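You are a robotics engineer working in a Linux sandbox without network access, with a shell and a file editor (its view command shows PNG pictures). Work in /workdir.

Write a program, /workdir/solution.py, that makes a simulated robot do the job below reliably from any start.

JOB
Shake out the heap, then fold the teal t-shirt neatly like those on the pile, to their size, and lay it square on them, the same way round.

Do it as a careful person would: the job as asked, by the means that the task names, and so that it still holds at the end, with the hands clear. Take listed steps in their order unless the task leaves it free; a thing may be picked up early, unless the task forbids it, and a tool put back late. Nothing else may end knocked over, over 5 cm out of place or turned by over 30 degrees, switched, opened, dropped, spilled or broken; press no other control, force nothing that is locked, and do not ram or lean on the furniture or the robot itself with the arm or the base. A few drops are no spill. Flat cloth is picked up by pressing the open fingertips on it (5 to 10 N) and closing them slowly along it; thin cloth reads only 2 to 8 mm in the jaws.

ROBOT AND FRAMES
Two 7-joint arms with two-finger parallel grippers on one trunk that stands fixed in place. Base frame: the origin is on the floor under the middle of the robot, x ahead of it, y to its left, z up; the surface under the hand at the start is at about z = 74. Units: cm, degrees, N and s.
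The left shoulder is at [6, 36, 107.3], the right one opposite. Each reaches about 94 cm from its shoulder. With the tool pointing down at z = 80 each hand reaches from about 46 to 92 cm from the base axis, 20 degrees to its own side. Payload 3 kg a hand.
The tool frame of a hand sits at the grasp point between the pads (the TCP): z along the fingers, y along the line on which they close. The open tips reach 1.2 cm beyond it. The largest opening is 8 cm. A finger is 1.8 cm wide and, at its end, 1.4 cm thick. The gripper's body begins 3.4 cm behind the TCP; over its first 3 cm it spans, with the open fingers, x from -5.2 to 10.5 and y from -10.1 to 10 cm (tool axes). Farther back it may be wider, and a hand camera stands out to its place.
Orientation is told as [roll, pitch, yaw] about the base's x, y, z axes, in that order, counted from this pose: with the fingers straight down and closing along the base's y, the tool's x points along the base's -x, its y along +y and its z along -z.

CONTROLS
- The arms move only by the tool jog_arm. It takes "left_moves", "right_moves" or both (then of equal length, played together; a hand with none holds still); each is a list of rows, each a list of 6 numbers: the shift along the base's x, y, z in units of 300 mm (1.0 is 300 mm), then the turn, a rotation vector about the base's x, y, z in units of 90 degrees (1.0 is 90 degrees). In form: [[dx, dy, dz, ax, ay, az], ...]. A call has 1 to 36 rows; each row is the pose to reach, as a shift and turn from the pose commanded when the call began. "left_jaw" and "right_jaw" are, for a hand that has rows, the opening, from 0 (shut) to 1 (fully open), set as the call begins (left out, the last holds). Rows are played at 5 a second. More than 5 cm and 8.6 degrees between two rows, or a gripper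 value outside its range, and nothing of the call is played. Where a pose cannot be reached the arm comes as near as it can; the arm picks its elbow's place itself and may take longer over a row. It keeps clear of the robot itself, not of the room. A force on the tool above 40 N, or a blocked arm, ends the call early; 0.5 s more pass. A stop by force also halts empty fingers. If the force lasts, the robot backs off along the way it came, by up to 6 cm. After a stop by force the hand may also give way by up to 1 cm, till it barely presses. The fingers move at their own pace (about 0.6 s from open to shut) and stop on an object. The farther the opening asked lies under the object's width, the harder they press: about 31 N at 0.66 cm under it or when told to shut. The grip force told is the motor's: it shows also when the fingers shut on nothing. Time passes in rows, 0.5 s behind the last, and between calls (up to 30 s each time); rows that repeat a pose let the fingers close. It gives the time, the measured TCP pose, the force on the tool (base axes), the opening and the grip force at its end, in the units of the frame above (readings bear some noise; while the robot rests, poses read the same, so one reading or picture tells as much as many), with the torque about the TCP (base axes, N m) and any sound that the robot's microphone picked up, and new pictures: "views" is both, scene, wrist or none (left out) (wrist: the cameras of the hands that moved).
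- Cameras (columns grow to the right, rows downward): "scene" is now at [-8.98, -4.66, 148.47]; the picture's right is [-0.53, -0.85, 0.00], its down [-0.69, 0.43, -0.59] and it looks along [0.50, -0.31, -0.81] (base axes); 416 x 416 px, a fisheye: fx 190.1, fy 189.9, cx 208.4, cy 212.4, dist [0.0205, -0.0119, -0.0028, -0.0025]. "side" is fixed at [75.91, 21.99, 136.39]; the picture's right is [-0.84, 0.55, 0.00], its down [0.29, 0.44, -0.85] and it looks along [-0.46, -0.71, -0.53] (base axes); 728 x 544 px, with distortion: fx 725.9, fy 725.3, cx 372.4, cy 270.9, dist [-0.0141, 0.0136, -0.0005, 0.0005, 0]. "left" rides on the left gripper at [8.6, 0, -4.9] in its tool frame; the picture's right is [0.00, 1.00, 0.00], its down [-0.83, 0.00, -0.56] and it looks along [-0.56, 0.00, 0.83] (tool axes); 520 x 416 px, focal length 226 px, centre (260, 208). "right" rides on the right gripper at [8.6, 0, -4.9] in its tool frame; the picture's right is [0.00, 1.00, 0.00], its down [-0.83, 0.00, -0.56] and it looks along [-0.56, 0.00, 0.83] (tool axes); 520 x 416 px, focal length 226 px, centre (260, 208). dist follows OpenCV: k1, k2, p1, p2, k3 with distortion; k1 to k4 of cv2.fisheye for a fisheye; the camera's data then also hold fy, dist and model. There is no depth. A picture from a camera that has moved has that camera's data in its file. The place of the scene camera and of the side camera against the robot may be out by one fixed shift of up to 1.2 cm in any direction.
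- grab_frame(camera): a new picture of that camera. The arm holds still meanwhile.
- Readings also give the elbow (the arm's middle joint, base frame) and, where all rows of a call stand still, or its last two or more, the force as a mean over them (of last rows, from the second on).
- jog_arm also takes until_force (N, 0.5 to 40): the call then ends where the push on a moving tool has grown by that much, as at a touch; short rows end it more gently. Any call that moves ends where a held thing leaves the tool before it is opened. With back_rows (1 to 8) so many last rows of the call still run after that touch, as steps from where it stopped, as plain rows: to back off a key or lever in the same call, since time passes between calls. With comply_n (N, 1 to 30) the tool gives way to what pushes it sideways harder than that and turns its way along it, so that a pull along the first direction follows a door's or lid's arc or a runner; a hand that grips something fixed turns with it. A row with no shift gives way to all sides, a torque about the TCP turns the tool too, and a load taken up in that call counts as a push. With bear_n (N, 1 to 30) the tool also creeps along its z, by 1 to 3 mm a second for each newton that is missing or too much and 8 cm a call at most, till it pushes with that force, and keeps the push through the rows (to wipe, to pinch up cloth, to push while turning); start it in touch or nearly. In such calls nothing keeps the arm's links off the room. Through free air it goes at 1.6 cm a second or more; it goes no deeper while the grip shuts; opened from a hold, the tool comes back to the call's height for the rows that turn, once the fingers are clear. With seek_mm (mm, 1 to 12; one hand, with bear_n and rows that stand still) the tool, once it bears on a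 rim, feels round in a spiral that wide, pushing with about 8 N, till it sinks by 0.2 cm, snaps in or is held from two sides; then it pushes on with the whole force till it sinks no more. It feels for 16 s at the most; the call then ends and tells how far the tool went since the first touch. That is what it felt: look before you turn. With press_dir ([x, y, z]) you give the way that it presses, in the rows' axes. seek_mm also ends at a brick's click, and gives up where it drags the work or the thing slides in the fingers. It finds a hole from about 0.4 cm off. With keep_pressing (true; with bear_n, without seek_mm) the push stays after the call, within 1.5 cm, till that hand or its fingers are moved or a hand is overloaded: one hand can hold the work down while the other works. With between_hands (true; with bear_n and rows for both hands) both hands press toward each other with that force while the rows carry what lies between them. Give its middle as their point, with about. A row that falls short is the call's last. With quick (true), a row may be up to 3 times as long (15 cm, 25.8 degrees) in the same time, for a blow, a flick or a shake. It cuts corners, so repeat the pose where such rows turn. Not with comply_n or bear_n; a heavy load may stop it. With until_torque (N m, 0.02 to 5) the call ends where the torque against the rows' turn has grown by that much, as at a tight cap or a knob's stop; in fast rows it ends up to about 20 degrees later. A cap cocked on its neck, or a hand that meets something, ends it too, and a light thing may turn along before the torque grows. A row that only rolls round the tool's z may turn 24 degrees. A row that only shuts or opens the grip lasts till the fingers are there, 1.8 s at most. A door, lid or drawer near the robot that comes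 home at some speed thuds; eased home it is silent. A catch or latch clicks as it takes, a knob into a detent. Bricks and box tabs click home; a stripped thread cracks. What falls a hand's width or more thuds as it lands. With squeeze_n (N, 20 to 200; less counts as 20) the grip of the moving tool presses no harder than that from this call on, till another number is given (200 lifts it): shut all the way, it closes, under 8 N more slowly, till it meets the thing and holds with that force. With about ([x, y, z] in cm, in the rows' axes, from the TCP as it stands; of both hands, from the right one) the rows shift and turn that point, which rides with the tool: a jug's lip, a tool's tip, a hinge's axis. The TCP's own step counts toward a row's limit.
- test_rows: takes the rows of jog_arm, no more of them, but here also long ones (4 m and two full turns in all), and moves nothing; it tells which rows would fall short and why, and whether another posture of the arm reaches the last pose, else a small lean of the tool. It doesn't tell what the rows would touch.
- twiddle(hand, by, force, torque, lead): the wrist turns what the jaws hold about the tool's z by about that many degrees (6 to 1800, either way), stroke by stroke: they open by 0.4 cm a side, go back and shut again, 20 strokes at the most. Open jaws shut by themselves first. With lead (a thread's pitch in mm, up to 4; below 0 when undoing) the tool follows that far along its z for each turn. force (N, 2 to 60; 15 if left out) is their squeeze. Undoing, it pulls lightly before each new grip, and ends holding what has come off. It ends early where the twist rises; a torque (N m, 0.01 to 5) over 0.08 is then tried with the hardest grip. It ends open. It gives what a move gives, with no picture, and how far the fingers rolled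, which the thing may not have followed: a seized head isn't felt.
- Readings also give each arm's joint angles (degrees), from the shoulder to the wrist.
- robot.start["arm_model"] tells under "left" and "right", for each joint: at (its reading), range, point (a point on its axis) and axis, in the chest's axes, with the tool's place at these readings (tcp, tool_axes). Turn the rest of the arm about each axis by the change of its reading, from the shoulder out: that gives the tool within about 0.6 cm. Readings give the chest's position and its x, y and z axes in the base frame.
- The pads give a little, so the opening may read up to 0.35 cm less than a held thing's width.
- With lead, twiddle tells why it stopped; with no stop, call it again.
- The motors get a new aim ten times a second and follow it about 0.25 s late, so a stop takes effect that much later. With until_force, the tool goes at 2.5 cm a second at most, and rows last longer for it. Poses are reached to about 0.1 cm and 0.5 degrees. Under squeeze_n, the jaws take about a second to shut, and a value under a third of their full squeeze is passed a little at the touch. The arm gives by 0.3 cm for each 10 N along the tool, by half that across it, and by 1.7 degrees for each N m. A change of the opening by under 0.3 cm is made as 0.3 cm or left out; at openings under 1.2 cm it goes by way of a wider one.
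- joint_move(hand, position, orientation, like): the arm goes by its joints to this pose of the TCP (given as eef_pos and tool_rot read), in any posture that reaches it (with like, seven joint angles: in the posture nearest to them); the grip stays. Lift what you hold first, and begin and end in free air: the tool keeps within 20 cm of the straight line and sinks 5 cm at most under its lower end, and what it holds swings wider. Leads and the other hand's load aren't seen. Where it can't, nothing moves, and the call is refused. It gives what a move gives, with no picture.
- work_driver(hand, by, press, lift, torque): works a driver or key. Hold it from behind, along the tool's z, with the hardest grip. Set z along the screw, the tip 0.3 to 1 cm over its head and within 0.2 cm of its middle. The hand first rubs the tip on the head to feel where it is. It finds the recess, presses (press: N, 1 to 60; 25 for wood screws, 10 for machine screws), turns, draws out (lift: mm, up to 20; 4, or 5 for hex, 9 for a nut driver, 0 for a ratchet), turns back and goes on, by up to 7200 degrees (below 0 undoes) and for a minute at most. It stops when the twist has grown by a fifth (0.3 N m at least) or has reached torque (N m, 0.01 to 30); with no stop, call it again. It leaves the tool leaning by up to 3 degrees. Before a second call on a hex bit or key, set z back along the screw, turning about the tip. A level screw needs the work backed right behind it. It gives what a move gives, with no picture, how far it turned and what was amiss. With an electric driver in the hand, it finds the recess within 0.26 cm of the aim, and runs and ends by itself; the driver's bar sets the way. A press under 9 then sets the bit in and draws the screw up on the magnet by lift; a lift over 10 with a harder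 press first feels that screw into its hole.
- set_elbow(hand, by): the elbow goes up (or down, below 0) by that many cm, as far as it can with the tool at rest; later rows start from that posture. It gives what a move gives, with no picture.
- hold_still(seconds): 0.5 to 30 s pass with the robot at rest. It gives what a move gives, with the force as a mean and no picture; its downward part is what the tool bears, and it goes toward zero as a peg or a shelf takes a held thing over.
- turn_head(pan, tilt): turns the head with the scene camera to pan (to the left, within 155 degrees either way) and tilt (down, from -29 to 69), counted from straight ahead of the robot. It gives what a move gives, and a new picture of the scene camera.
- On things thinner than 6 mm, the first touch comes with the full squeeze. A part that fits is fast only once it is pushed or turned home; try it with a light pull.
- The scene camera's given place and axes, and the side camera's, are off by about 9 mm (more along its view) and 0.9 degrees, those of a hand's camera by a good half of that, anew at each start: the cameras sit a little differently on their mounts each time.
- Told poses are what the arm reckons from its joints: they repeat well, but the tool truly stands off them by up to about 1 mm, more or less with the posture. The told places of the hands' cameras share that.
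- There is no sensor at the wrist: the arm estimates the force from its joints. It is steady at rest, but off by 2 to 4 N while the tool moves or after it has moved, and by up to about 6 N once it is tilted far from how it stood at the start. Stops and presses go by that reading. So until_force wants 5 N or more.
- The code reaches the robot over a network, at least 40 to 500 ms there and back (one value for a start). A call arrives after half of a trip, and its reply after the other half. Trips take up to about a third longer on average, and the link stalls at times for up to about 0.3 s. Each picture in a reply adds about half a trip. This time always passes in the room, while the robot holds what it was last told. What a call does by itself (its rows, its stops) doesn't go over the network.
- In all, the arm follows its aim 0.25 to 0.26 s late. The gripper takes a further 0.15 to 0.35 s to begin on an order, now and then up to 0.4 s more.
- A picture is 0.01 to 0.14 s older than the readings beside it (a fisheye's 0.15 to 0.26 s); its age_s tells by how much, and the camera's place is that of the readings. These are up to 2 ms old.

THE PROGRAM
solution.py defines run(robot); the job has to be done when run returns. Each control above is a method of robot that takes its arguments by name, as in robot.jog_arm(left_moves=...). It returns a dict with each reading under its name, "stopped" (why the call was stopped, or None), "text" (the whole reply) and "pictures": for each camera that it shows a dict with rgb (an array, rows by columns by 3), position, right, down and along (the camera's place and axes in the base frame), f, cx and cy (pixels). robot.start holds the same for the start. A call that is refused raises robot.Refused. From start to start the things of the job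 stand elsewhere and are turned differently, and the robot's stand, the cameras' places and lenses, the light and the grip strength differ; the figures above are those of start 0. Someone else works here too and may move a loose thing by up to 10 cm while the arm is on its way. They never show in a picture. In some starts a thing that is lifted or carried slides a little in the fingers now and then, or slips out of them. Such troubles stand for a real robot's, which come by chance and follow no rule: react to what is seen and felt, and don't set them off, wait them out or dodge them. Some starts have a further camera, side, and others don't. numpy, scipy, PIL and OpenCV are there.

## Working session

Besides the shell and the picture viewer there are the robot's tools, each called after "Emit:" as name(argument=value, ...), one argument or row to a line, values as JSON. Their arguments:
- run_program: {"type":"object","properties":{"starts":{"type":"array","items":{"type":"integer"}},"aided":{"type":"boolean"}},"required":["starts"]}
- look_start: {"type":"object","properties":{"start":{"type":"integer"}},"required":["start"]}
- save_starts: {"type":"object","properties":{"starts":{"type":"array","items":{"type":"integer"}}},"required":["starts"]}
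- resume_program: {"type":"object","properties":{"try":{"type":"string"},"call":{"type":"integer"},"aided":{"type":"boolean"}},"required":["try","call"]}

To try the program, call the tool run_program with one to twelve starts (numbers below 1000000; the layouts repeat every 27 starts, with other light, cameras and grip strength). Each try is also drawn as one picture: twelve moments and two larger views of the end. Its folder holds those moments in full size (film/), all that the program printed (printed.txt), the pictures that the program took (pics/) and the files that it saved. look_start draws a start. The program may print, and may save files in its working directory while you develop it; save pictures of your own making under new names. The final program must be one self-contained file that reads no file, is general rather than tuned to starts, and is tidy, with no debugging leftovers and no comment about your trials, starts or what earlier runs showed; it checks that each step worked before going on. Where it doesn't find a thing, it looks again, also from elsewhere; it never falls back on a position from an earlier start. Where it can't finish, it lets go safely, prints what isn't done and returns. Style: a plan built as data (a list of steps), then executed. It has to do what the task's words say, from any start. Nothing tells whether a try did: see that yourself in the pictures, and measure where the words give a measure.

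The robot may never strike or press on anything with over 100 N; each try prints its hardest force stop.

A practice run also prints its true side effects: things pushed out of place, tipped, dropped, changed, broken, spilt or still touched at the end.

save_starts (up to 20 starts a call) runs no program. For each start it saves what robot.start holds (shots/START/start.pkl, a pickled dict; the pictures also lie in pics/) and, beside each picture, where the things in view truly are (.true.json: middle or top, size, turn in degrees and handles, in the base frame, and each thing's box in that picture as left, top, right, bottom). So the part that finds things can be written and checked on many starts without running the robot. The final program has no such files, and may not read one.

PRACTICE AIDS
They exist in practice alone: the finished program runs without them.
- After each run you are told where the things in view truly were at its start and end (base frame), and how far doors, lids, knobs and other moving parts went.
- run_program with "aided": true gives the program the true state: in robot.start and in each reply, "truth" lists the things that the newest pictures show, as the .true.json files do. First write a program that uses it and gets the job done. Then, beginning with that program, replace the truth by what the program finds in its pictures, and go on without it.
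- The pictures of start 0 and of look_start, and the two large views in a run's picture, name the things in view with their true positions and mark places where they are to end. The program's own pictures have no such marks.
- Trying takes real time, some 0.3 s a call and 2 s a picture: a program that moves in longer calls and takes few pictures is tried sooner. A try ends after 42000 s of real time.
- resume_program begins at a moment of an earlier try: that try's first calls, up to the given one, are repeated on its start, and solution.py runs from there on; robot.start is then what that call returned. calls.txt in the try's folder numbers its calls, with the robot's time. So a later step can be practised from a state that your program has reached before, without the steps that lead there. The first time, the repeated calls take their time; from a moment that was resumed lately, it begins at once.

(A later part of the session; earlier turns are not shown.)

```bash
cd /workdir; wc -l dev/*.py solution.py; cat dev/main.py
```

```text
    83 dev/base.py
    83 dev/bot2.py
    42 dev/bot3.py
    39 dev/bot4.py
    12 dev/e1.py
    35 dev/e2.py
    72 dev/e3.py
   122 dev/e4.py
   133 dev/e5.py
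   146 dev/e6.py
    35 dev/flat.py
    17 dev/ghost.py
    39 dev/ghost2.py
    21 dev/k1.py
    24 dev/k2.py
     7 dev/keys.py
    34 dev/kin.py
   936 dev/main.py
   970 dev/main_sides_first.py
    31 dev/tips.py
     3 dev/v1.py
     2 dev/v2.py
    62 dev/wrap.py
  1046 solution.py
  3994 total
"""Shakes out a heaped t-shirt, folds it like those on the pile and lays it on them.

The right hand lifts the shirt by a tip and the left hand catches its lowest corner. Held so,
it is shaken and laid down, which bares a shoulder. Held by that shoulder and the hem, it is
spread face up. Lifted across its middle and laid back, it has its hem folded under. Pinched
along one side and laid on the pile in a U, it has both sides folded under.

Units are cm, degrees and N, in the robot's base frame. "Near" and "far" are seen from the robot.
"""
import math
import time
from collections import namedtuple

import cv2
import numpy as np
from scipy import ndimage
from scipy.optimize import minimize
from scipy.signal import find_peaks
from scipy.spatial.transform import Rotation, Slerp

# The robot.
HANDS = ("left", "right")
SIDE = {"left": 1, "right": -1}
SHOULDER = {"left": np.array([6, 36, 107.3]), "right": np.array([6, -36, 107.3])}
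FINGERTIP = 1.2                 # how far the tips reach beyond the TCP
CLOTH_IN_JAWS = (0.07, 2.0)     # openings that mean a hold on cloth
TUCK = 2.4                      # cloth that a pinch gathers on either side of its ridge
CALM = 5.5                      # rows of one swing of the hanging shirt

# The workplace.
TABLE = 74.05
TABLE_NEAR_EDGE = 20
PILE_TOP = TABLE + 3.75
HANG_AXIS = np.array([42.0, -28.0])     # both hands reach this vertical, one high and one low
CATCH_HEIGHT = 91

# The shirt's pattern. Its top edge is given as distances from the middle and drops below the
# collar's two points.
TOP_EDGE = np.array([[0, 3, 5, 7.2, 9, 12, 14, 17, 21, 24, 28, 32, 35.6],
                     [1.75, 1.45, 0.85, 0.2, 1.6, 2.9, 3.8, 5.15, 6.9, 8.5, 11, 13.3, 15.9]])
CUFF_END = (-23.0, 31.8)
HALF_BODY = 23.7
BODY_LENGTH = 65.0

# The handling.
SHOULDER_HOLD = (-8.0, 18.0)    # where the shirt is held for spreading, in the collar's frame
SPREAD_HEADING = -95
SPREAD_GAP = 6                  # from the pile to the cross line of the spread shirt
CROSS_HOLD = {"left": -19.5, "right": 16.0}     # the pinches of the cross fold, from the middle
CROSS_ALLOWANCE = -0.5          # of the cross line's distance from the collar
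CROSS_END = -17                 # where the cross fold is laid, from where it is picked up
CROSS_DRAG = 1.0
SIDE_HOLD = (9.0, 3.0)          # the pinches of the side fold, from the collar and the cross fold
SIDE_ALLOWANCE = 0.1            # cloth that goes into the bend of a side fold
OVERSHOOT = 5.0
STRETCH = 0.8
SHAKE = 7
SPLAY = 10
LEANS = ((-30, 25), (-10, 25), (10, 30))
LOW = 0.72
MAX_RESTARTS = 7
MAX_SECONDS = 24000


class Setback(Exception):
    """A step did not work out."""


# ---------------------------------------------------------------- geometry

TOOL_DOWN = np.diag([-1.0, 1.0, -1.0])


def unit(vector):
    return np.asarray(vector, float) / np.linalg.norm(vector)


def at(place, height):
    return np.array([place[0], place[1], height], float)


def along(degrees):
    return np.array([math.cos(math.radians(degrees)), math.sin(math.radians(degrees))])


def heading_of(vector):
    return math.degrees(math.atan2(vector[1], vector[0]))


def distance(a, b):
    return float(np.linalg.norm(np.subtract(a, b)))


def aim(azimuth, tilt, spin=0):
    """Fingers down, then tilted towards an azimuth and spun about their own axis."""
    return Rotation.from_euler("ZYZ", [azimuth, -tilt, spin], degrees=True).as_matrix() @ TOOL_DOWN


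def grip(yaw, azimuth=0, tilt=0):
    """Fingers down and closing across the yaw, then tilted towards an azimuth."""
    return aim(azimuth, tilt, yaw - azimuth)


def tilted(rotation, azimuth, tilt):
    return Rotation.from_rotvec(at(along(azimuth - 90), 0) * math.radians(tilt)).as_matrix() @ rotation


def turn_between(start, end):
    return Rotation.from_matrix(end @ start.T).as_rotvec(degrees=True)


class Frame:
    """A place and a heading on the table; its coordinates count ahead and to the left."""

    def __init__(self, origin, heading):
        self.origin, self.heading = np.array(origin, float), heading
        self.axes = np.array([along(heading), along(heading + 90)])
        self.ahead, self.left = self.axes

    def point(self, ahead, left):
        return self.origin + ahead * self.ahead + left * self.left

    def local(self, points):
        return (np.asarray(points) - self.origin) @ self.axes.T


class Pile(Frame):
    """The folded shirts: their middle, the heading of their collars and their size."""

    def __init__(self, origin, heading, width, length):
        super().__init__(origin, heading)
        self.width, self.length = width, length

    def hides(self, points):
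        """Which points of a top view from the right may show the pile."""
        ahead, left = np.moveaxis(self.local(points), -1, 0)
        return (abs(ahead) < self.length / 2 + 6) & (left > -self.width / 2 - 2)


# ---------------------------------------------------------------- seeing

class Camera:
    """A picture of a hand's camera, whose told place is off by `error` along its own axes."""

    def __init__(self, picture, error=(0, 0, 0)):
        self.rgb = picture["rgb"]
        self.axes = np.array([picture["right"], picture["down"], picture["along"]], float)
        self.position = np.array(picture["position"], float) - error @ self.axes
        self.focal, self.centre = picture["f"], np.array([picture["cx"], picture["cy"]])

    def sample(self, image, points):
        """The image's values where it shows a grid of points."""
        local = (points - self.position) @ self.axes.T
        pixels = local[..., :2] / np.maximum(local[..., 2:], 1e-3) * self.focal + self.centre
        return cv2.remap(image, pixels.astype(np.float32), None, cv2.INTER_LINEAR)


def is_teal(rgb, most_red):
    red, green, blue = np.moveaxis(cv2.GaussianBlur(rgb.astype(np.float32), (0, 0), 1.0), -1, 0)
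    return (red + 2 < most_red * (green + 2)) & (blue < 2.1 * green) & (blue > 0.72 * green)


def largest_part(mask, weight=1):
    labels, count = ndimage.label(mask)
    if count == 0:
        return mask
    return labels == 1 + np.argmax(ndimage.sum(mask * weight, labels, range(1, count + 1)))


class TopView:
    """The teal cloth on the table, as a map at a given height."""

    CORNER, SIZE, PER_CM = np.array([10, -125]), (92, 158), 4

    def __init__(self, camera, height, beside=None):
        cells = np.indices([n * self.PER_CM for n in self.SIZE]).transpose(1, 2, 0)
        self.grid = self.CORNER + cells / self.PER_CM
        rgb = camera.sample(camera.rgb, np.dstack([self.grid, np.full(cells.shape[:2], height)]))
        teal = is_teal(rgb, 0.68) & (rgb[..., 1] > 22) & (self.grid[..., 0] > TABLE_NEAR_EDGE)
        self.teal = ndimage.binary_opening(teal)
        self.mask = ndimage.binary_fill_holes(self.teal)
        if beside is not None:
            self.mask = largest_part(self.mask & ~beside.hides(self.grid))
        self.area = self.mask.sum() / self.PER_CM ** 2
        self.field = (ndimage.distance_transform_edt(~self.mask)
                      - ndimage.distance_transform_edt(self.mask)) / self.PER_CM
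        self.outline = self.grid[self.mask & ~ndimage.binary_erosion(self.mask)]

    def read(self, layer, points):
        cells = np.moveaxis((np.asarray(points) - self.CORNER) * self.PER_CM, -1, 0)
        return ndimage.map_coordinates(layer, cells, order=1, mode="nearest")

    def outside(self, points):
        """How far points lie outside the cloth; below zero on it."""
        return self.read(self.field, points)

    def edge(self, start, direction):
        """How far the cloth goes on from a point of it, or None."""
        steps = np.arange(0, 30, 0.1)
        off = self.outside(start + steps[:, None] * direction) > 0
        return steps[off.argmax()] if off.any() and not off[0] else None

    def print_middle(self, collar):
        """The middle of the print on the chest, or None if no print shows."""
        chest = np.mgrid[-31:-11:0.25, -13:13:0.25].reshape(2, -1).T @ collar.axes + collar.origin
        ink = self.read((self.mask & ~self.teal).astype(float), chest)
        return ink @ chest / ink.sum() if ink.mean() > 0.05 else None


class Shape:
    """A stretch of outline, with the cloth to its left, that can be fitted to a top view."""

    def __init__(self, corners, spacing=0.7):
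        corners = np.array(corners, float)
        run = np.r_[0, np.cumsum(np.linalg.norm(np.diff(corners, axis=0), axis=1))]
        marks = np.arange(0, run[-1], spacing)
        self.points = np.stack([np.interp(marks, run, column) for column in corners.T], -1)
        tangent = np.gradient(ndimage.uniform_filter1d(self.points, 5, axis=0, mode="nearest"), axis=0)
        self.outward = tangent[:, ::-1] * [1, -1] / np.linalg.norm(tangent, axis=1)[:, None]

    def keep(self, chosen):
        self.points, self.outward = self.points[chosen], self.outward[chosen]

    def misfit(self, view, poses):
        """From 0 for a perfect match to above 1, for poses given as x, y and heading."""
        poses = np.asarray(poses, float)
        cos, sin = np.cos(np.radians(poses[..., 2])), np.sin(np.radians(poses[..., 2]))
        axes = np.stack([np.stack([cos, sin], -1), np.stack([-sin, cos], -1)], -2)
        points, outward = self.points @ axes + poses[..., None, :2], self.outward @ axes
        return (np.minimum(abs(view.outside(points)), 1)
                + 0.3 * (view.outside(points - 2 * outward) > 0)
                + 0.3 * (view.outside(points + 2 * outward) < 0)).mean(-1)

    def fit(self, view, places, headings, worst):
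        """The best frame near any of the places and headings, or None if it fits too badly."""
        if len(places) == 0:
            return None
        poses = np.array([(*place, heading) for place in places for heading in headings])
        misfits = np.concatenate([self.misfit(view, poses[i:i + 2000]) for i in range(0, len(poses), 2000)])
        simplex = np.vstack([np.zeros(3), np.diag([0.6, 0.6, 3])])
        best = min((minimize(lambda pose: self.misfit(view, pose), poses[i], method="Nelder-Mead",
                             options=dict(initial_simplex=poses[i] + simplex, xatol=0.03, fatol=0.002))
                    for i in np.argsort(misfits)[:5]), key=lambda result: result.fun)
        return Frame(best.x[:2], (best.x[2] + 180) % 360 - 180) if best.fun < worst else None


def top_edge(right, left):
    """The shirt's top edge between two distances to the left of the collar's middle."""
    marks = np.r_[-TOP_EDGE[0][:0:-1], TOP_EDGE[0]]
    marks = np.r_[right, marks[(marks > right) & (marks < left)], left]
    return np.stack([-np.interp(abs(marks), *TOP_EDGE), marks], -1)


def folded_shape(width, length):
    collar = top_edge(-width / 2, width / 2) + [length / 2, 0]
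    return Shape([*collar, (-length / 2, width / 2), (-length / 2, -width / 2), collar[0]], 1.0)


def locate_collar(view, corners, near, radius, heading, worst):
    """The collar's frame: between its two points, heading away from the hem."""
    places = view.outline[::3] + TOP_EDGE[1][0] * along(heading)
    places = places[np.linalg.norm(places - near, axis=1) < radius]
    return Shape(corners).fit(view, places, heading + np.arange(-28, 29, 4), worst)


def locate_pile(camera):
    """Fits a folded shirt to the picture, then measures it from edge to edge."""
    view = TopView(camera, PILE_TOP - 0.5)
    deep = view.grid[::4, ::4][view.field[::4, ::4] < -11.5]
    frame = folded_shape(28, 35.5).fit(view, deep[::1 + len(deep) // 150], np.arange(-180, 180, 6), 0.6)
    if frame is None:
        return None

    def reach(direction, starts):
        found = [view.edge(frame.point(*start), direction) for start in starts]
        found = [value for value in found if value is not None]
        return np.median(found) if found else np.nan

    sides = [(ahead, 0) for ahead in range(-14, 13, 2)]
    left, right = reach(frame.left, sides), reach(-frame.left, sides)
    fold = reach(-frame.ahead, [(0, left) for left in range(-10, 11, 2)])
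    neck = reach(frame.ahead, [(0, left) for left in (-1, 0, 1)]) + TOP_EDGE[1][0]
    if np.isnan(left + right + fold + neck):
        return None
    return Pile(frame.point((neck - fold) / 2, (left - right) / 2), frame.heading, left + right, neck + fold)


def relocate_pile(camera, pile):
    """The pile where it lies now, in case it was moved."""
    view, shape = TopView(camera, PILE_TOP - 0.7), folded_shape(pile.width, pile.length)
    places = pile.origin + np.mgrid[-11:12, -11:12].reshape(2, -1).T
    frame = shape.fit(view, places, pile.heading + np.arange(-12, 13, 4), 0.5)
    if frame is None or (distance(frame.origin, pile.origin) < 2 and abs(frame.heading - pile.heading) < 6):
        return pile
    return Pile(frame.origin, frame.heading, pile.width, pile.length)


def locate_tips(view, pile):
    """Where the cloth sticks out, farthest first, as frames on it that head outwards."""
    if view.area < 100:
        return []
    middle = view.grid[view.mask].mean(0)
    outline = view.outline[pile.local(view.outline)[:, 1] < -pile.width / 2 - 5]
    outline = outline[(np.linalg.norm(outline - SHOULDER["right"][:2], axis=1) < 78) & (outline[:, 0] > 25)]
    tips = []
    while len(outline) and len(tips) < 3:
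        tip = outline[np.linalg.norm(outline - middle, axis=1).argmax()]
        root = view.grid[view.mask & (np.linalg.norm(view.grid - tip, axis=-1) < 5)].mean(0)
        tips.append(Frame(root, heading_of(tip - root)))
        outline = outline[np.linalg.norm(outline - tip, axis=1) > 12]
    return tips


def locate_chest(camera, planned):
    """The collar's frame near a planned one, and whether the print shows; None if it isn't flat."""
    view = TopView(camera, TABLE + 0.6)
    collar = locate_collar(view, top_edge(-14, 11), planned.origin, 14, planned.heading, 0.5)
    if collar is None:
        return None
    middle = view.print_middle(collar)
    if middle is None:
        return collar, False
    return Frame(collar.origin, heading_of(collar.origin - middle)), True


def hanging_tips(camera):
    """Rays to the downward tips of the cloth that hangs about the hang axis."""
    reach = distance(HANG_AXIS, camera.position[:2])
    forward = at(unit(HANG_AXIS - camera.position[:2]), 0)
    across, up = np.meshgrid(np.arange(-24, 24, 0.2), np.arange(-0.2 * reach, reach, 0.2))
    rays = reach * forward + across[..., None] * np.cross([0, 0, 1], forward) + up[..., None] * [0, 0, 1]
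    mask = camera.sample(is_teal(camera.rgb, 0.4).astype(np.float32), camera.position + rays) > 0.5
< truncated lines 359-661 >
...orners)[:, 0].max() + SPREAD_GAP, 0), SPREAD_HEADING)


def lay_sideways(job, span):
    """Hangs the shirt by one side, shakes it and lays it down, moving away from the robot.

    The hands begin at a hem corner (left) and a shoulder (right), `span` apart on the cloth.
    This turns over a shirt that was taken by its near side.
    """
    arms, pile = job.arms, job.pile
    line = cross_line(pile)
    shoulder = pile.length + SHOULDER_HOLD[0] + 2
    hem, side = 2 * HALF_BODY - 4, HALF_BODY + SHOULDER_HOLD[1] - TUCK

    def station(out_left, out_right, up_left=0, up_right=0, lean=20):
        left, right = hem - out_left + up_left, side - out_right + up_right
        run = math.sqrt(span ** 2 - (left - right) ** 2 - (out_left - out_right) ** 2)
        return {"left": (at(line.point(shoulder - run, out_left - HALF_BODY), TABLE + left), grip(line.heading, -40, lean)),
                "right": (at(line.point(shoulder, out_right - HALF_BODY), TABLE + right), grip(line.heading + 10, -35, lean))}

    lifted = {"left": ([42, -14, 106], grip(-80, -60, 30)), "right": ([54, -60, 102], grip(-60))}
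    Motion(arms).through(lifted, station(14, 10, 26, 25)).shake(9).through(station(-2, -13, 15, 3), ramp=CALM).play()
    span = tauten(arms, 5, 5) - 0.3
    Motion(arms).through(station(-3, -3, 1), station(33, 33, 1, lean=25), station(38, 39.5, 3, 3, lean=28),
                         speed=4, ramp=3).wait(1).play()
    cameras = look_down(arms, let_go(arms, back=6), left=LEFT_PARKED[0], right=at(line.point(22, -6), 124))
    return cameras["right"], Frame(line.point(pile.length, 0), line.heading)


# ---------------------------------------------------------------- the steps

class Job:
    """What is known so far."""

    def __init__(self, robot):
        self.arms = Arms(robot)
        self.pile = self.collar = self.fold = None
        self.missed_tips = 0
        self.near_pile = False


def find_pile(job):
    arms = job.arms
    cameras = look_down(arms, Motion(arms).rise(4), left=[46, -3, 120], right=[52, -52, 124])
    job.pile = search(arms, "left", [[44, 8, 130], [54, -12, 124]], locate_pile, cameras["left"])
    job.pile = job.pile or locate_pile(cameras["right"])
    if job.pile is None:
        raise Setback("the pile is nowhere to be seen")


def measure_pile(job):
    """Views the pile with the right hand turned two ways, which also shows its camera's error."""
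    arms, rough = job.arms, job.pile
    Motion(arms, "left").to(left=LEFT_PARKED).play(jaw=1)
    cameras, yaw = [], 170
    for turn in (0, yaw):
        pose = at(rough.origin + 3 * along(turn), 120), aim(turn, -LOOK_TILT)
        Motion(arms, "right").to(right=pose).wait(1).play(jaw=1, views="wrist")
        cameras.append(arms.cameras["right"])
    Motion(arms, "right").to(right=([54, -40, 122], aim(yaw / 2, -LOOK_TILT))).play()
    piles = [locate_pile(camera) for camera in cameras]
    if None in piles or distance(piles[0].origin, piles[1].origin) > 4.5:
        job.pile = piles[1] or piles[0] or rough
        return
    error = np.linalg.solve(np.eye(2) - Frame((0, 0), yaw).axes.T, piles[0].origin - piles[1].origin)
    arms.camera_errors["right"] = cameras[0].axes @ at(error, 0)
    means = [np.mean([getattr(pile, name) for pile in piles + [rough]]) for name in ("heading", "width", "length")]
    job.pile = Pile(piles[0].origin - error, *means)


def hang_up(job):
    """Gets the shirt hanging from the right hand alone, whichever hand holds it now."""
    arms = job.arms
    if arms.holds("right"):
        let_go(arms, "left", back=8).to(left=LEFT_PARKED).play(jaw=1)
    elif arms.holds("left"):
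        hand_over(job)
    else:
        pick_up(job)
    start = arms.position("right")
    way = [(start + [0, 0, 12], None)] if start[2] < 100 else []
    way += [hang_pose(height) for height in (112, 145) if height > start[2]] + [hang_pose(166)]
    Motion(arms).to(right=way, left=[LEFT_PARKED] * (len(way) - 1) + [([54, 4, 110], grip(-60))]).play()


def catch_corner(job):
    """The left hand takes the lowest tip, which is a corner of the shirt."""
    arms, misses = job.arms, 0
    for _ in range(7):
        cameras = []
        for azimuth in (-138, -110):
            Motion(arms, "left").to(left=watch_pose(azimuth)).wait(1).play(jaw=1, views="wrist")
            cameras.append(arms.cameras["left"])
        if not arms.holds("right"):
            raise Setback("the shirt slipped out of the fingers")
        tip, height = locate_lowest_tip(*cameras), arms.position("right")[2]
        excess = 18 if tip is None else tip[2] - CATCH_HEIGHT
        if excess > 7 and height > 128:
            Motion(arms, "right").to(ramp=CALM, right=hang_pose(max(height - excess, 126))).play()
        elif tip is not None:
            azimuth = np.clip(heading_of(tip - cameras[1].position), -130, -105)
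            goal, forward = tip + [0, 0, 3.8 + 0.5 * misses], at(along(azimuth), 0)
            reach = Motion(arms, "left").to(ramp=2, left=(goal - 12 * forward, aim(azimuth, 85)))
            reach.to(speed=4.5, ramp=2, left=(goal + (1.5, 0, 3)[misses % 3] * forward, None)).play()
            Motion(arms, "left").wait(1).play(jaw=0)
            if arms.holds("left"):
                return
            misses += 1
            let_go(arms, "left", back=13).play(jaw=1)
    raise Setback("the left hand did not catch the lowest corner")


def shake_out(job):
    """Stretches the shirt between the hands, shakes it and lays it down towards the robot."""
    arms = job.arms
    span = arms.span() - 0.5
    start = (arms.position("left") + arms.position("right")) / 2
    middle = -18 - span / 2
    azimuth = heading_of(arms.pose("left")[1][:, 2])

    def swung(share):
        centre = start + (np.array([50, middle + 4, 130]) - start) * share
        half = (span / 2 - math.sin(math.pi * share)) * np.r_[0, -along(90 - 90 * share)[0], along(90 - 90 * share)[1]]
        return {"left": (centre - half, aim(azimuth + (-80 - azimuth) * share ** 2, 85 - 40 * share)),
                "right": (centre + half, aim(80 - 80 * share, 80 - 35 * share))}

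    def level(x, height):
        return {"left": ([x, middle + span / 2, height], aim(-65, 40)),
                "right": ([x, middle - span / 2, height], aim(-20, 40))}

    Motion(arms).through(*map(swung, np.linspace(0.2, 1, 5))).shake(10).through(level(66, 126), ramp=CALM).play()
    Motion(arms).through(level(36, 92), speed=4.7, ramp=4).play()
    camera = look_down(arms, let_go(arms, "right", back=8), right=[48, -66, 122])["right"]
    if span < 62:
        raise Setback("the shirt was not held by two opposite corners")
    shoulder = [*top_edge(0, TOP_EDGE[0][-1]), CUFF_END]
    job.collar = search(arms, "right", [[54, -58, 126]], camera=camera, locate=lambda picture: locate_collar(
        TopView(picture, TABLE + 0.4, job.pile), shoulder, [50, -74], 22, -46, 0.55))
    if job.collar is None:
        raise Setback("no shoulder lies flat")


def spread(job):
    """Lays the shirt out, and turns it over till it lies face up."""
    arms = job.arms
    pinch(arms, {"right": (at(job.collar.point(*SHOULDER_HOLD), TABLE), grip(job.collar.heading + 12))})
    job.near_pile = True
    for _ in range(3):
        camera, planned = lay_sideways(job, BODY_LENGTH + SHOULDER_HOLD[0] - 4.6)
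        found = search(arms, "right", [at(planned.point(-6, -12), 120)], lambda picture: locate_chest(picture, planned), camera)
        if not found:
            raise Setback("the shirt does not lie flat")
        job.collar, face_up = found
        if face_up:
            return
        pinch(arms, {"left": (at(job.collar.point(6 - BODY_LENGTH, 4 - HALF_BODY), PILE_TOP), grip(job.collar.heading)),
                     "right": (at(job.collar.point(SHOULDER_HOLD[0], -SHOULDER_HOLD[1]), TABLE),
                               grip(job.collar.heading - 12))}, inward=2)
    raise Setback("the shirt does not come to lie face up")


def fold_across(job):
    """Lifts the shirt across its middle till the hem hangs free, and lays it back over the hem."""
    arms, collar, line = job.arms, job.collar, cross_line(job.pile)
    length = job.pile.length + CROSS_ALLOWANCE
    drop = BODY_LENGTH - length - TUCK

    def station(frame, ahead, height, leans=(0, 0), apart=0):
        return {hand: (at(frame.point(ahead, CROSS_HOLD[hand] - SIDE[hand] * apart), height),
                       tilted(aim(frame.heading + 90, 12), frame.heading, lean)) for hand, lean in zip(HANDS, leans)}

    pinch(arms, station(collar, -length, TABLE + 0.3), inward=1.5)
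    line = Frame(line.point(0, line.local(collar.point(-length, 0))[1]), line.heading)
    top = CROSS_END + drop - 1.5
    Motion(arms).through(station(line, top + 1, TABLE + drop + 1.5, (40, -25), 0.7), speed=5, ramp=3).wait(3).play()
    Motion(arms).through(station(line, top - 2, TABLE + drop - 1, (35, -25), 0.7),
                         station(line, CROSS_END - CROSS_DRAG, PILE_TOP + 3.5, (10, -10), 0.3), speed=3.5, ramp=3).wait(1).play()
    planned = Frame(line.point(CROSS_END + length - 2.5, 0), line.heading)
    camera = look_down(arms, let_go(arms, back=5).rise(6), left=[36, 14, 110], right=at(planned.point(-12, -4), 120))["right"]
    found = search(arms, "right", [at(planned.point(-6, -12), 120)], lambda picture: locate_chest(picture, planned), camera)
    if not found or not found[1]:
        raise Setback("the chest does not lie flat")
    job.collar, job.fold = found[0], line.point(CROSS_END - CROSS_DRAG - 1.5, -14)


def fold_sides(job):
    """Folds both sides under and lays the shirt on the pile, in one move.

    Pinched along the near fold line, the shirt hangs with that side doubled back. The other side
    is laid down first, moving to the left, and the chest is then brought back over it.
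    """
    arms, pile, collar = job.arms, job.pile, job.collar
    half = pile.width / 2 + SIDE_ALLOWANCE
    chest = 2 * half - TUCK

    def turned(hand, heading, lean=0):
        return tilted(grip(heading, heading, SIDE[hand] * SPLAY), heading + 90, lean)

    holds = {"left": at(collar.point(collar.local(job.fold)[0] + SIDE_HOLD[1], -half), PILE_TOP + 0.4),
             "right": at(collar.point(-SIDE_HOLD[0], -half), TABLE + 0.3)}
    pinch(arms, {hand: (holds[hand], turned(hand, collar.heading)) for hand in HANDS}, inward=1)
    span = arms.span()
    middle = pile.length / 2 - SIDE_HOLD[0] - span / 2

    def station(place, height, heading, leans, stretch=STRETCH):
        return {hand: (at(place - SIDE[hand] * (span + stretch) / 2 * along(heading), height), turned(hand, heading, lean))
                for hand, lean in zip(HANDS, leans)}

    def over_pile(left, up, leans, stretch=STRETCH):
        return station(pile.point(middle, left), PILE_TOP + up, pile.heading, leans, stretch)

    start = (arms.position("left") + arms.position("right"))[:2] / 2
    lift = Motion(arms).through(station(start + [9, 2], 100, collar.heading, (0, 0)),
                                station(start + [8, 10], 127, collar.heading + 25, (0, 10)), speed=8)
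    if SHAKE:
        lift.shake(SHAKE)
    turning = [station(pile.point(middle, half - 20), 129, pile.heading - rest, np.multiply(LEANS[0], 1 - rest / 70))
               for rest in (40, 20, 0)]
    lift.through(*turning, speed=7, ramp=CALM).wait(2).play()
    Motion(arms).through(over_pile(half + OVERSHOOT, chest + 0.3, LEANS[1]), speed=3.5, ramp=CALM).play()
    Motion(arms).through(over_pile(half - chest / 2, LOW * chest, LEANS[1]), over_pile(half - chest + 0.8, 7, LEANS[2]),
                         over_pile(half - chest, 3.6, LEANS[2], 0), speed=3.5, ramp=3).wait(1).play()
    look_down(arms, let_go(arms, back=5).rise(8), left=[32, 24, 112], right=at(pile.origin + [2, -2], 118))


def inspect(job):
    """Checks that the shirt lies face up on the pile and matches its outline."""
    pile = job.pile
    view = TopView(job.arms.cameras["right"], PILE_TOP + 1.5)
    collar = locate_collar(view, top_edge(-10, 10), pile.point(pile.length / 2, 0), 6, pile.heading, 0.7)
    if collar is None or view.print_middle(collar) is None:
        raise Setback("the collar and the print do not show on top")
    overhang = (abs(pile.local(view.grid[largest_part(view.mask)])) - [pile.length / 2, pile.width / 2]).max()
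    if overhang > 3.2:
        raise Setback(f"the shirt overhangs the pile by {overhang:.1f} cm")


# ---------------------------------------------------------------- the plan

Step = namedtuple("Step", "words action")

PLAN = [
    Step("find the pile", find_pile),
    Step("measure the pile", measure_pile),
    Step("hang the shirt from the right hand", hang_up),
    Step("catch its lowest corner", catch_corner),
    Step("shake it out", shake_out),
    Step("spread it face up", spread),
    Step("fold its hem under", fold_across),
    Step("fold its sides under and lay it on the pile", fold_sides),
    Step("check that it lies neatly", inspect),
]
FRESH_START = [step.action for step in PLAN].index(hang_up)


def regroup(job):
    """Lifts the empty hands clear and straightens their arms, for a fresh start."""
    arms = job.arms
    for hand, place in (("left", LEFT_PARKED[0]), ("right", [48, -68, 122])):
        if not arms.holds(hand) and distance(arms.position(hand), place) > 5:
            if arms.position(hand)[2] < 100:
                Motion(arms, hand).wait(2).rise(14).play(jaw=1)
            arms.unwind(hand, place, LOOK_TILT)


def give_up(job):
    """Lowers whatever is held onto the table, lets go and lifts the hands clear."""
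    arms = job.arms
    holding = [hand for hand in HANDS if arms.holds(hand)]
    low = {"left": ([44, -22, 88], aim(-70, 40)), "right": ([50, -62, 88], grip(0))}
    motions = [lambda: Motion(arms, *holding).through(low, speed=6).play()] if holding else []
    for hand in HANDS:
        if hand in holding or arms.position(hand)[2] < 100:
            motions.append(lambda hand=hand: let_go(arms, hand, back=6).rise(12).play(jaw=1))
    for motion in motions:
        try:
            motion()
        except (Setback, arms.robot.Refused) as trouble:
            print(f"While letting go: {trouble}")


def run(robot):
    job, began = Job(robot), time.time()
    index = restarts = 0
    troubled = False
    while index < len(PLAN):
        step = PLAN[index]
        try:
            if troubled:
                troubled = False
                regroup(job)
            step.action(job)
            index += 1
        except (Setback, robot.Refused) as trouble:
            print(f"Trying to {step.words}: {trouble}.")
            restarts += 1
            if restarts > MAX_RESTARTS or time.time() - began > MAX_SECONDS:
                give_up(job)
                print("Not done: " + "; ".join(left.words for left in PLAN[index:]) + ".")
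                return
            index, troubled = min(index, FRESH_START), True
    print("The shirt lies folded on the pile.")
```

```bash
cd /workdir; cat dev/wrap.py; cat dev/ghost2.py; cat dev/v2.py; cat mk.sh; cat tools/fin.py tools/m.py
```

```text
# ======================= development wrapper
import sys,json,traceback
LOG=open('log.txt','w'); EXTRA=True; SAVE=True
def log(*a): print(*a,file=LOG,flush=True)
def _who():
    f=sys._getframe(2); names=[]
    while f:
        n=f.f_code.co_name
        if n not in('call','jog','follow','play','_call','_run','run','<module>','<lambda>','search','wrapped','gjog'): names.append(n)
        if n=='run': break
        f=f.f_back
    return '<'.join(names[:2])
_call0=Arms.call
def _call(s,control,**k):
    tag=_who()+(':'+control if control!='jog_arm' else ':shut' if 0 in(k.get('left_jaw'),k.get('right_jaw')) else ':press' if 'bear_n' in k else '')
    if EXTRA and control=='jog_arm': k['views']='both' if k.get('views') or tag.split('<')[0] in('catch_corner','shake_out','lay_sideways','fold_sides','fold_across','hand_over','hang_up') else 'wrist' if ':shut' in tag else None
    if k.get('views',1) is None: del k['views']
    t=time.time(); s.n=getattr(s,'n',0)+1
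    try: _call0(s,control,**k)
    except Exception as x: log(f'#{s.n} {tag} REFUSED',x); raise
    r=s.readings
    log(f"#{s.n} {tag} t={r['t']} w={time.time()-t:.0f} {(r.get('stopped') or '')[:70]}",*(f"| {h[0]} {r[h+'_eef_pos']} F{r[h+'_wrist_force']} o{r[h+'_opening']}" for h in HANDS))
    log('      J',*(f"{r[h+'_joint angles']} e{np.round(r[h+'_elbow'])}" for h in HANDS))
    if 'short' in r['text']: log('   SHORT',[l for l in r['text'].split('\n') if 'short' in l])
    for c,p in (r.get('pictures') or {}).items() if SAVE else []:
        cv2.imwrite(f'p{s.n:03d}_{c}.png',p['rgb'][...,::-1]); json.dump({a:(np.asarray(v).tolist()) for a,v in p.items() if a!='rgb'},open(f'p{s.n:03d}_{c}.json','w'))
    if r.get('truth') and r.get('pictures'):
        t=truth(r)
        if t: log('    T',t['own_corners'],'neck',t['neck'],'open',t['lies_open'],'top',t['top_z'],'corners',t['corners'])
        t=truth(r,'folded teal t-shirt')
        if t: log('    P',t['centre'],t['yaw'])
Arms.call=_call
def _show(v):
    if isinstance(v,Pile): return f'Pile({v.origin.round(2)},{v.heading:.1f},{v.width:.2f},{v.length:.2f})'
    if isinstance(v,Frame): return f'({v.origin.round(1)},{v.heading:.1f})'
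    if isinstance(v,bool): return v
    if isinstance(v,(list,tuple)): return [_show(x) for x in v]
    return np.round(v,1) if v is not None else None
def _wrap(n):
    f=globals()[n]
    def wrapped(*a,**k):
        v=f(*a,**k); log('  >',n,_show(v)); return v
    globals()[n]=wrapped
_print=print
def print(*a,**k):
    if 'file' not in k: log('PRINT',*a)
    _print(*a,**k)
_run=run; VARS={}; HOOK=None
def run(robot):
    try:
        k=globals()['START']=which(robot); V=VARS.get(k,{}); globals().update(V); log('start',k,V)
        for n in 'locate_pile relocate_pile locate_tips locate_collar locate_chest locate_lowest_tip tauten'.split(): _wrap(n)
        for i,st in enumerate(PLAN):
            def wrapped(job,f=st.action):
                log('STEP',f.__name__); f(job)
                if f.__name__=='measure_pile': log('  > pile',_show(job.pile),job.arms.camera_errors['right'].round(2))
                if HOOK: HOOK(job,f.__name__)
            PLAN[i]=st._replace(action=wrapped)
        if EXTRA: robot.turn_head(pan=-30,tilt=40)
        _run(robot)
    except Exception: log(traceback.format_exc()); print('EXC')
# contact-free rehearsal: perception and holds are faked, paths stay above the cloth
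EXTRA=False
_jog=Arms.jog; _pose=Arms.position
def _floor(p): return float(np.interp(distance(p[:2],[58,-41]),[24,30],[93,82]))
def gjog(s,rows,jaw,options):
    s.held=getattr(s,'held',{h:False for h in HANDS}); s.dz=getattr(s,'dz',{h:0 for h in HANDS})
    o={k:v for k,v in options.items() if k not in('bear_n',)}; R={}
    for h,v in rows.items(): R[h]=[(at(p,max(p[2],_floor(p))),r) for p,r in v]; s.dz[h]=0
    _jog(s,R,None,o)
    for h,v in rows.items():
        s.dz[h]=R[h][-1][0][2]-v[-1][0][2]
        if jaw is not None: s.held[h]=jaw==0
Arms.jog=gjog
Arms.position=lambda s,h:_pose(s,h)-[0,0,getattr(s,'dz',{}).get(h,0)]
Arms.holds=lambda s,h:getattr(s,'held',{}).get(h,False)
_unwind=Arms.unwind
def _unw(s,h,*a): _unwind(s,h,*a); s.dz[h]=0
Arms.unwind=_unw
SEEN={}
def once(n): SEEN[n]=SEEN.get(n,0)+1; return SEEN[n]
MODE=''
def locate_lowest_tip(a,b): return np.array([39,-24,118. if 'high' in MODE and once('tip')==1 else 90.])
def locate_collar(view,corners,near,radius,heading,worst):
    if radius==22 and heading==-46: return None if 'over' in MODE and once('d')<=2 else Frame([48,-75],-49)
    return Frame(near,heading)
TopView.print_middle=lambda s,c:None if 'flip' in MODE and once('f')==1 else c.point(-20,0)
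_tips=locate_tips
def locate_tips(view,pile): return [] if 'again' in MODE and SEEN.get('insp') else _tips(view,pile)
def HOOK(job,name):
    if name=='inspect' and 'again' in MODE and once('insp')==1: raise Setback('ghost')
_tauten=tauten
def tauten(arms,most,force):
    v=_tauten(arms,most,force); n=once('t')
    for h in HANDS:
        for i in(1,2):
            if f'slip{h[0]}{i}' in MODE and n==i: arms.held[h]=False; raise Setback('ghost slip')
    return v
def inspect(job): pass
PLAN[-1]=PLAN[-1]._replace(action=inspect)
MAX_RESTARTS=0
VARS={0:{},2:{},17:{},9:{},1:{},4:{},7:{},10:dict(MODE='flip'),13:dict(SPLAY=18),14:dict(LEANS=((-40,30),(-20,30),(0,30))),18:dict(LEANS=((-15,15),(0,20),(25,30))),21:dict(SPLAY=0)}
#!/bin/bash
cd /workdir; cat "$@" > solution.py
# usage: fin.py run out k...  : rectified final views in the true pile frame, with measures
exec(open('/workdir/tools/m.py').read())
def camE(run,k,n,c='right'):
    m=re.search(r'> pile Pile.*\) \[(.*?)\]',logof(run,k)); e=np.array(m[1].split(),float) if m and c=='right' else np.zeros(3)
    f=f'/workdir/runs/{run}_start{k}/p{n:03d}_{c}'; p=json.load(open(f+'.json')); p['rgb']=np.array(Image.open(f+'.png').convert('RGB')); return Camera(p,e)
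def rect(c,F,z,S=26,Wd=22,px=11):
    s,l=np.meshgrid(np.arange(S,-S,-1/px),np.arange(Wd,-Wd,-1/px),indexing='ij')
    P=F.origin+s[...,None]*F.ahead+l[...,None]*F.left
    im=c.sample(c.rgb,np.dstack([P,np.full(s.shape,z)])); im=(255*(im/max(np.percentile(im,99),1)).clip(0,1)**.75).astype(np.uint8)
    return im,(lambda s_,l_:(int((Wd-l_)*px),int((S-s_)*px)))
def final(run,k,tag='look_down<fold_across',z=79.3):
    n=calls(run,k,tag)[-1]; c=camE(run,k,n); t=ptruth(run,k,-1); im,xy=rect(c,t,z); im=im.copy()
    cv2.rectangle(im,xy(18.6,14.3),xy(-18.6,-14.3),(255,255,0),1)
    v=TopView(c,z); m=largest_part(v.mask); o=t.local(v.grid[m])
    w=[(o[abs(o[:,0]-s)<.3,1].min(),o[abs(o[:,0]-s)<.3,1].max()) for s in(-15,-8,0,7,12)]
    cs,neck=truth_after(run,k,n); T=re.search(r'top ([\d.]+) corners (\[.*\])',logof(run,k)[logof(run,k).index(f'#{n} '):])
    print(k,'s %.1f..%.1f'%(o[:,0].min(),o[:,0].max()),'l %.1f..%.1f'%(o[:,1].min(),o[:,1].max()),'edges',' '.join('%.1f/%.1f'%x for x in w),'| neck',*r1(t.local(neck[:2])),'own',*r1(t.local(cs[:,:2])),'top',T[1],'corners',*r1(t.local(np.array(eval(T[2]))[:,:2])))
    cv2.putText(im,f'{k}',(5,18),0,.6,(255,255,0),2); return im
if __name__=='__main__':
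    run,out=sys.argv[1:3]; ims=[]
    for k in sys.argv[3:]:
        try: ims.append(final(run,int(k)))
        except Exception as x: print(k,'x',repr(x))
    while len(ims)%4 and len(ims)>4: ims.append(ims[0]*0)
    Image.fromarray(np.vstack([np.hstack(ims[i:i+4]) for i in range(0,len(ims),4)])).save(out)
import re,json,sys,glob
from PIL import Image
exec(open('/workdir/dev/main.py').read())
def cam(f):
    p=json.load(open(f+'.json')); p['rgb']=np.array(Image.open(f+'.png').convert('RGB')); return Camera(p)
def logof(run,k): return open(f'/workdir/runs/{run}_start{k}/log.txt').read()
def calls(run,k,tag): return [int(m.group(1)) for m in re.finditer(r'^#(\d+) '+re.escape(tag),logof(run,k),re.M)]
def pic(run,k,n,c='right'): return cam(f'/workdir/runs/{run}_start{k}/p{n:03d}_{c}')
def ptruth(run,k,i=0):
    m=re.findall(r'P \[([-\d.]+), ([-\d.]+), [\d.]+\] ([-\d.]+)',logof(run,k))[i]; return Frame(np.array(m[:2],float),float(m[2])+90)
def vis(t): return Pile(t.point(-.75,.25),t.heading,27.5,35.2)
def truth_after(run,k,n):
    L=logof(run,k); m=re.search(r'T (\[\[.*?\]\]) neck (\[.*?\])',L[L.index(f'#{n} '):]); return np.array(eval(m[1])),np.array(eval(m[2]))
def r1(*a): return [np.round(x,1).tolist() for x in a]
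```

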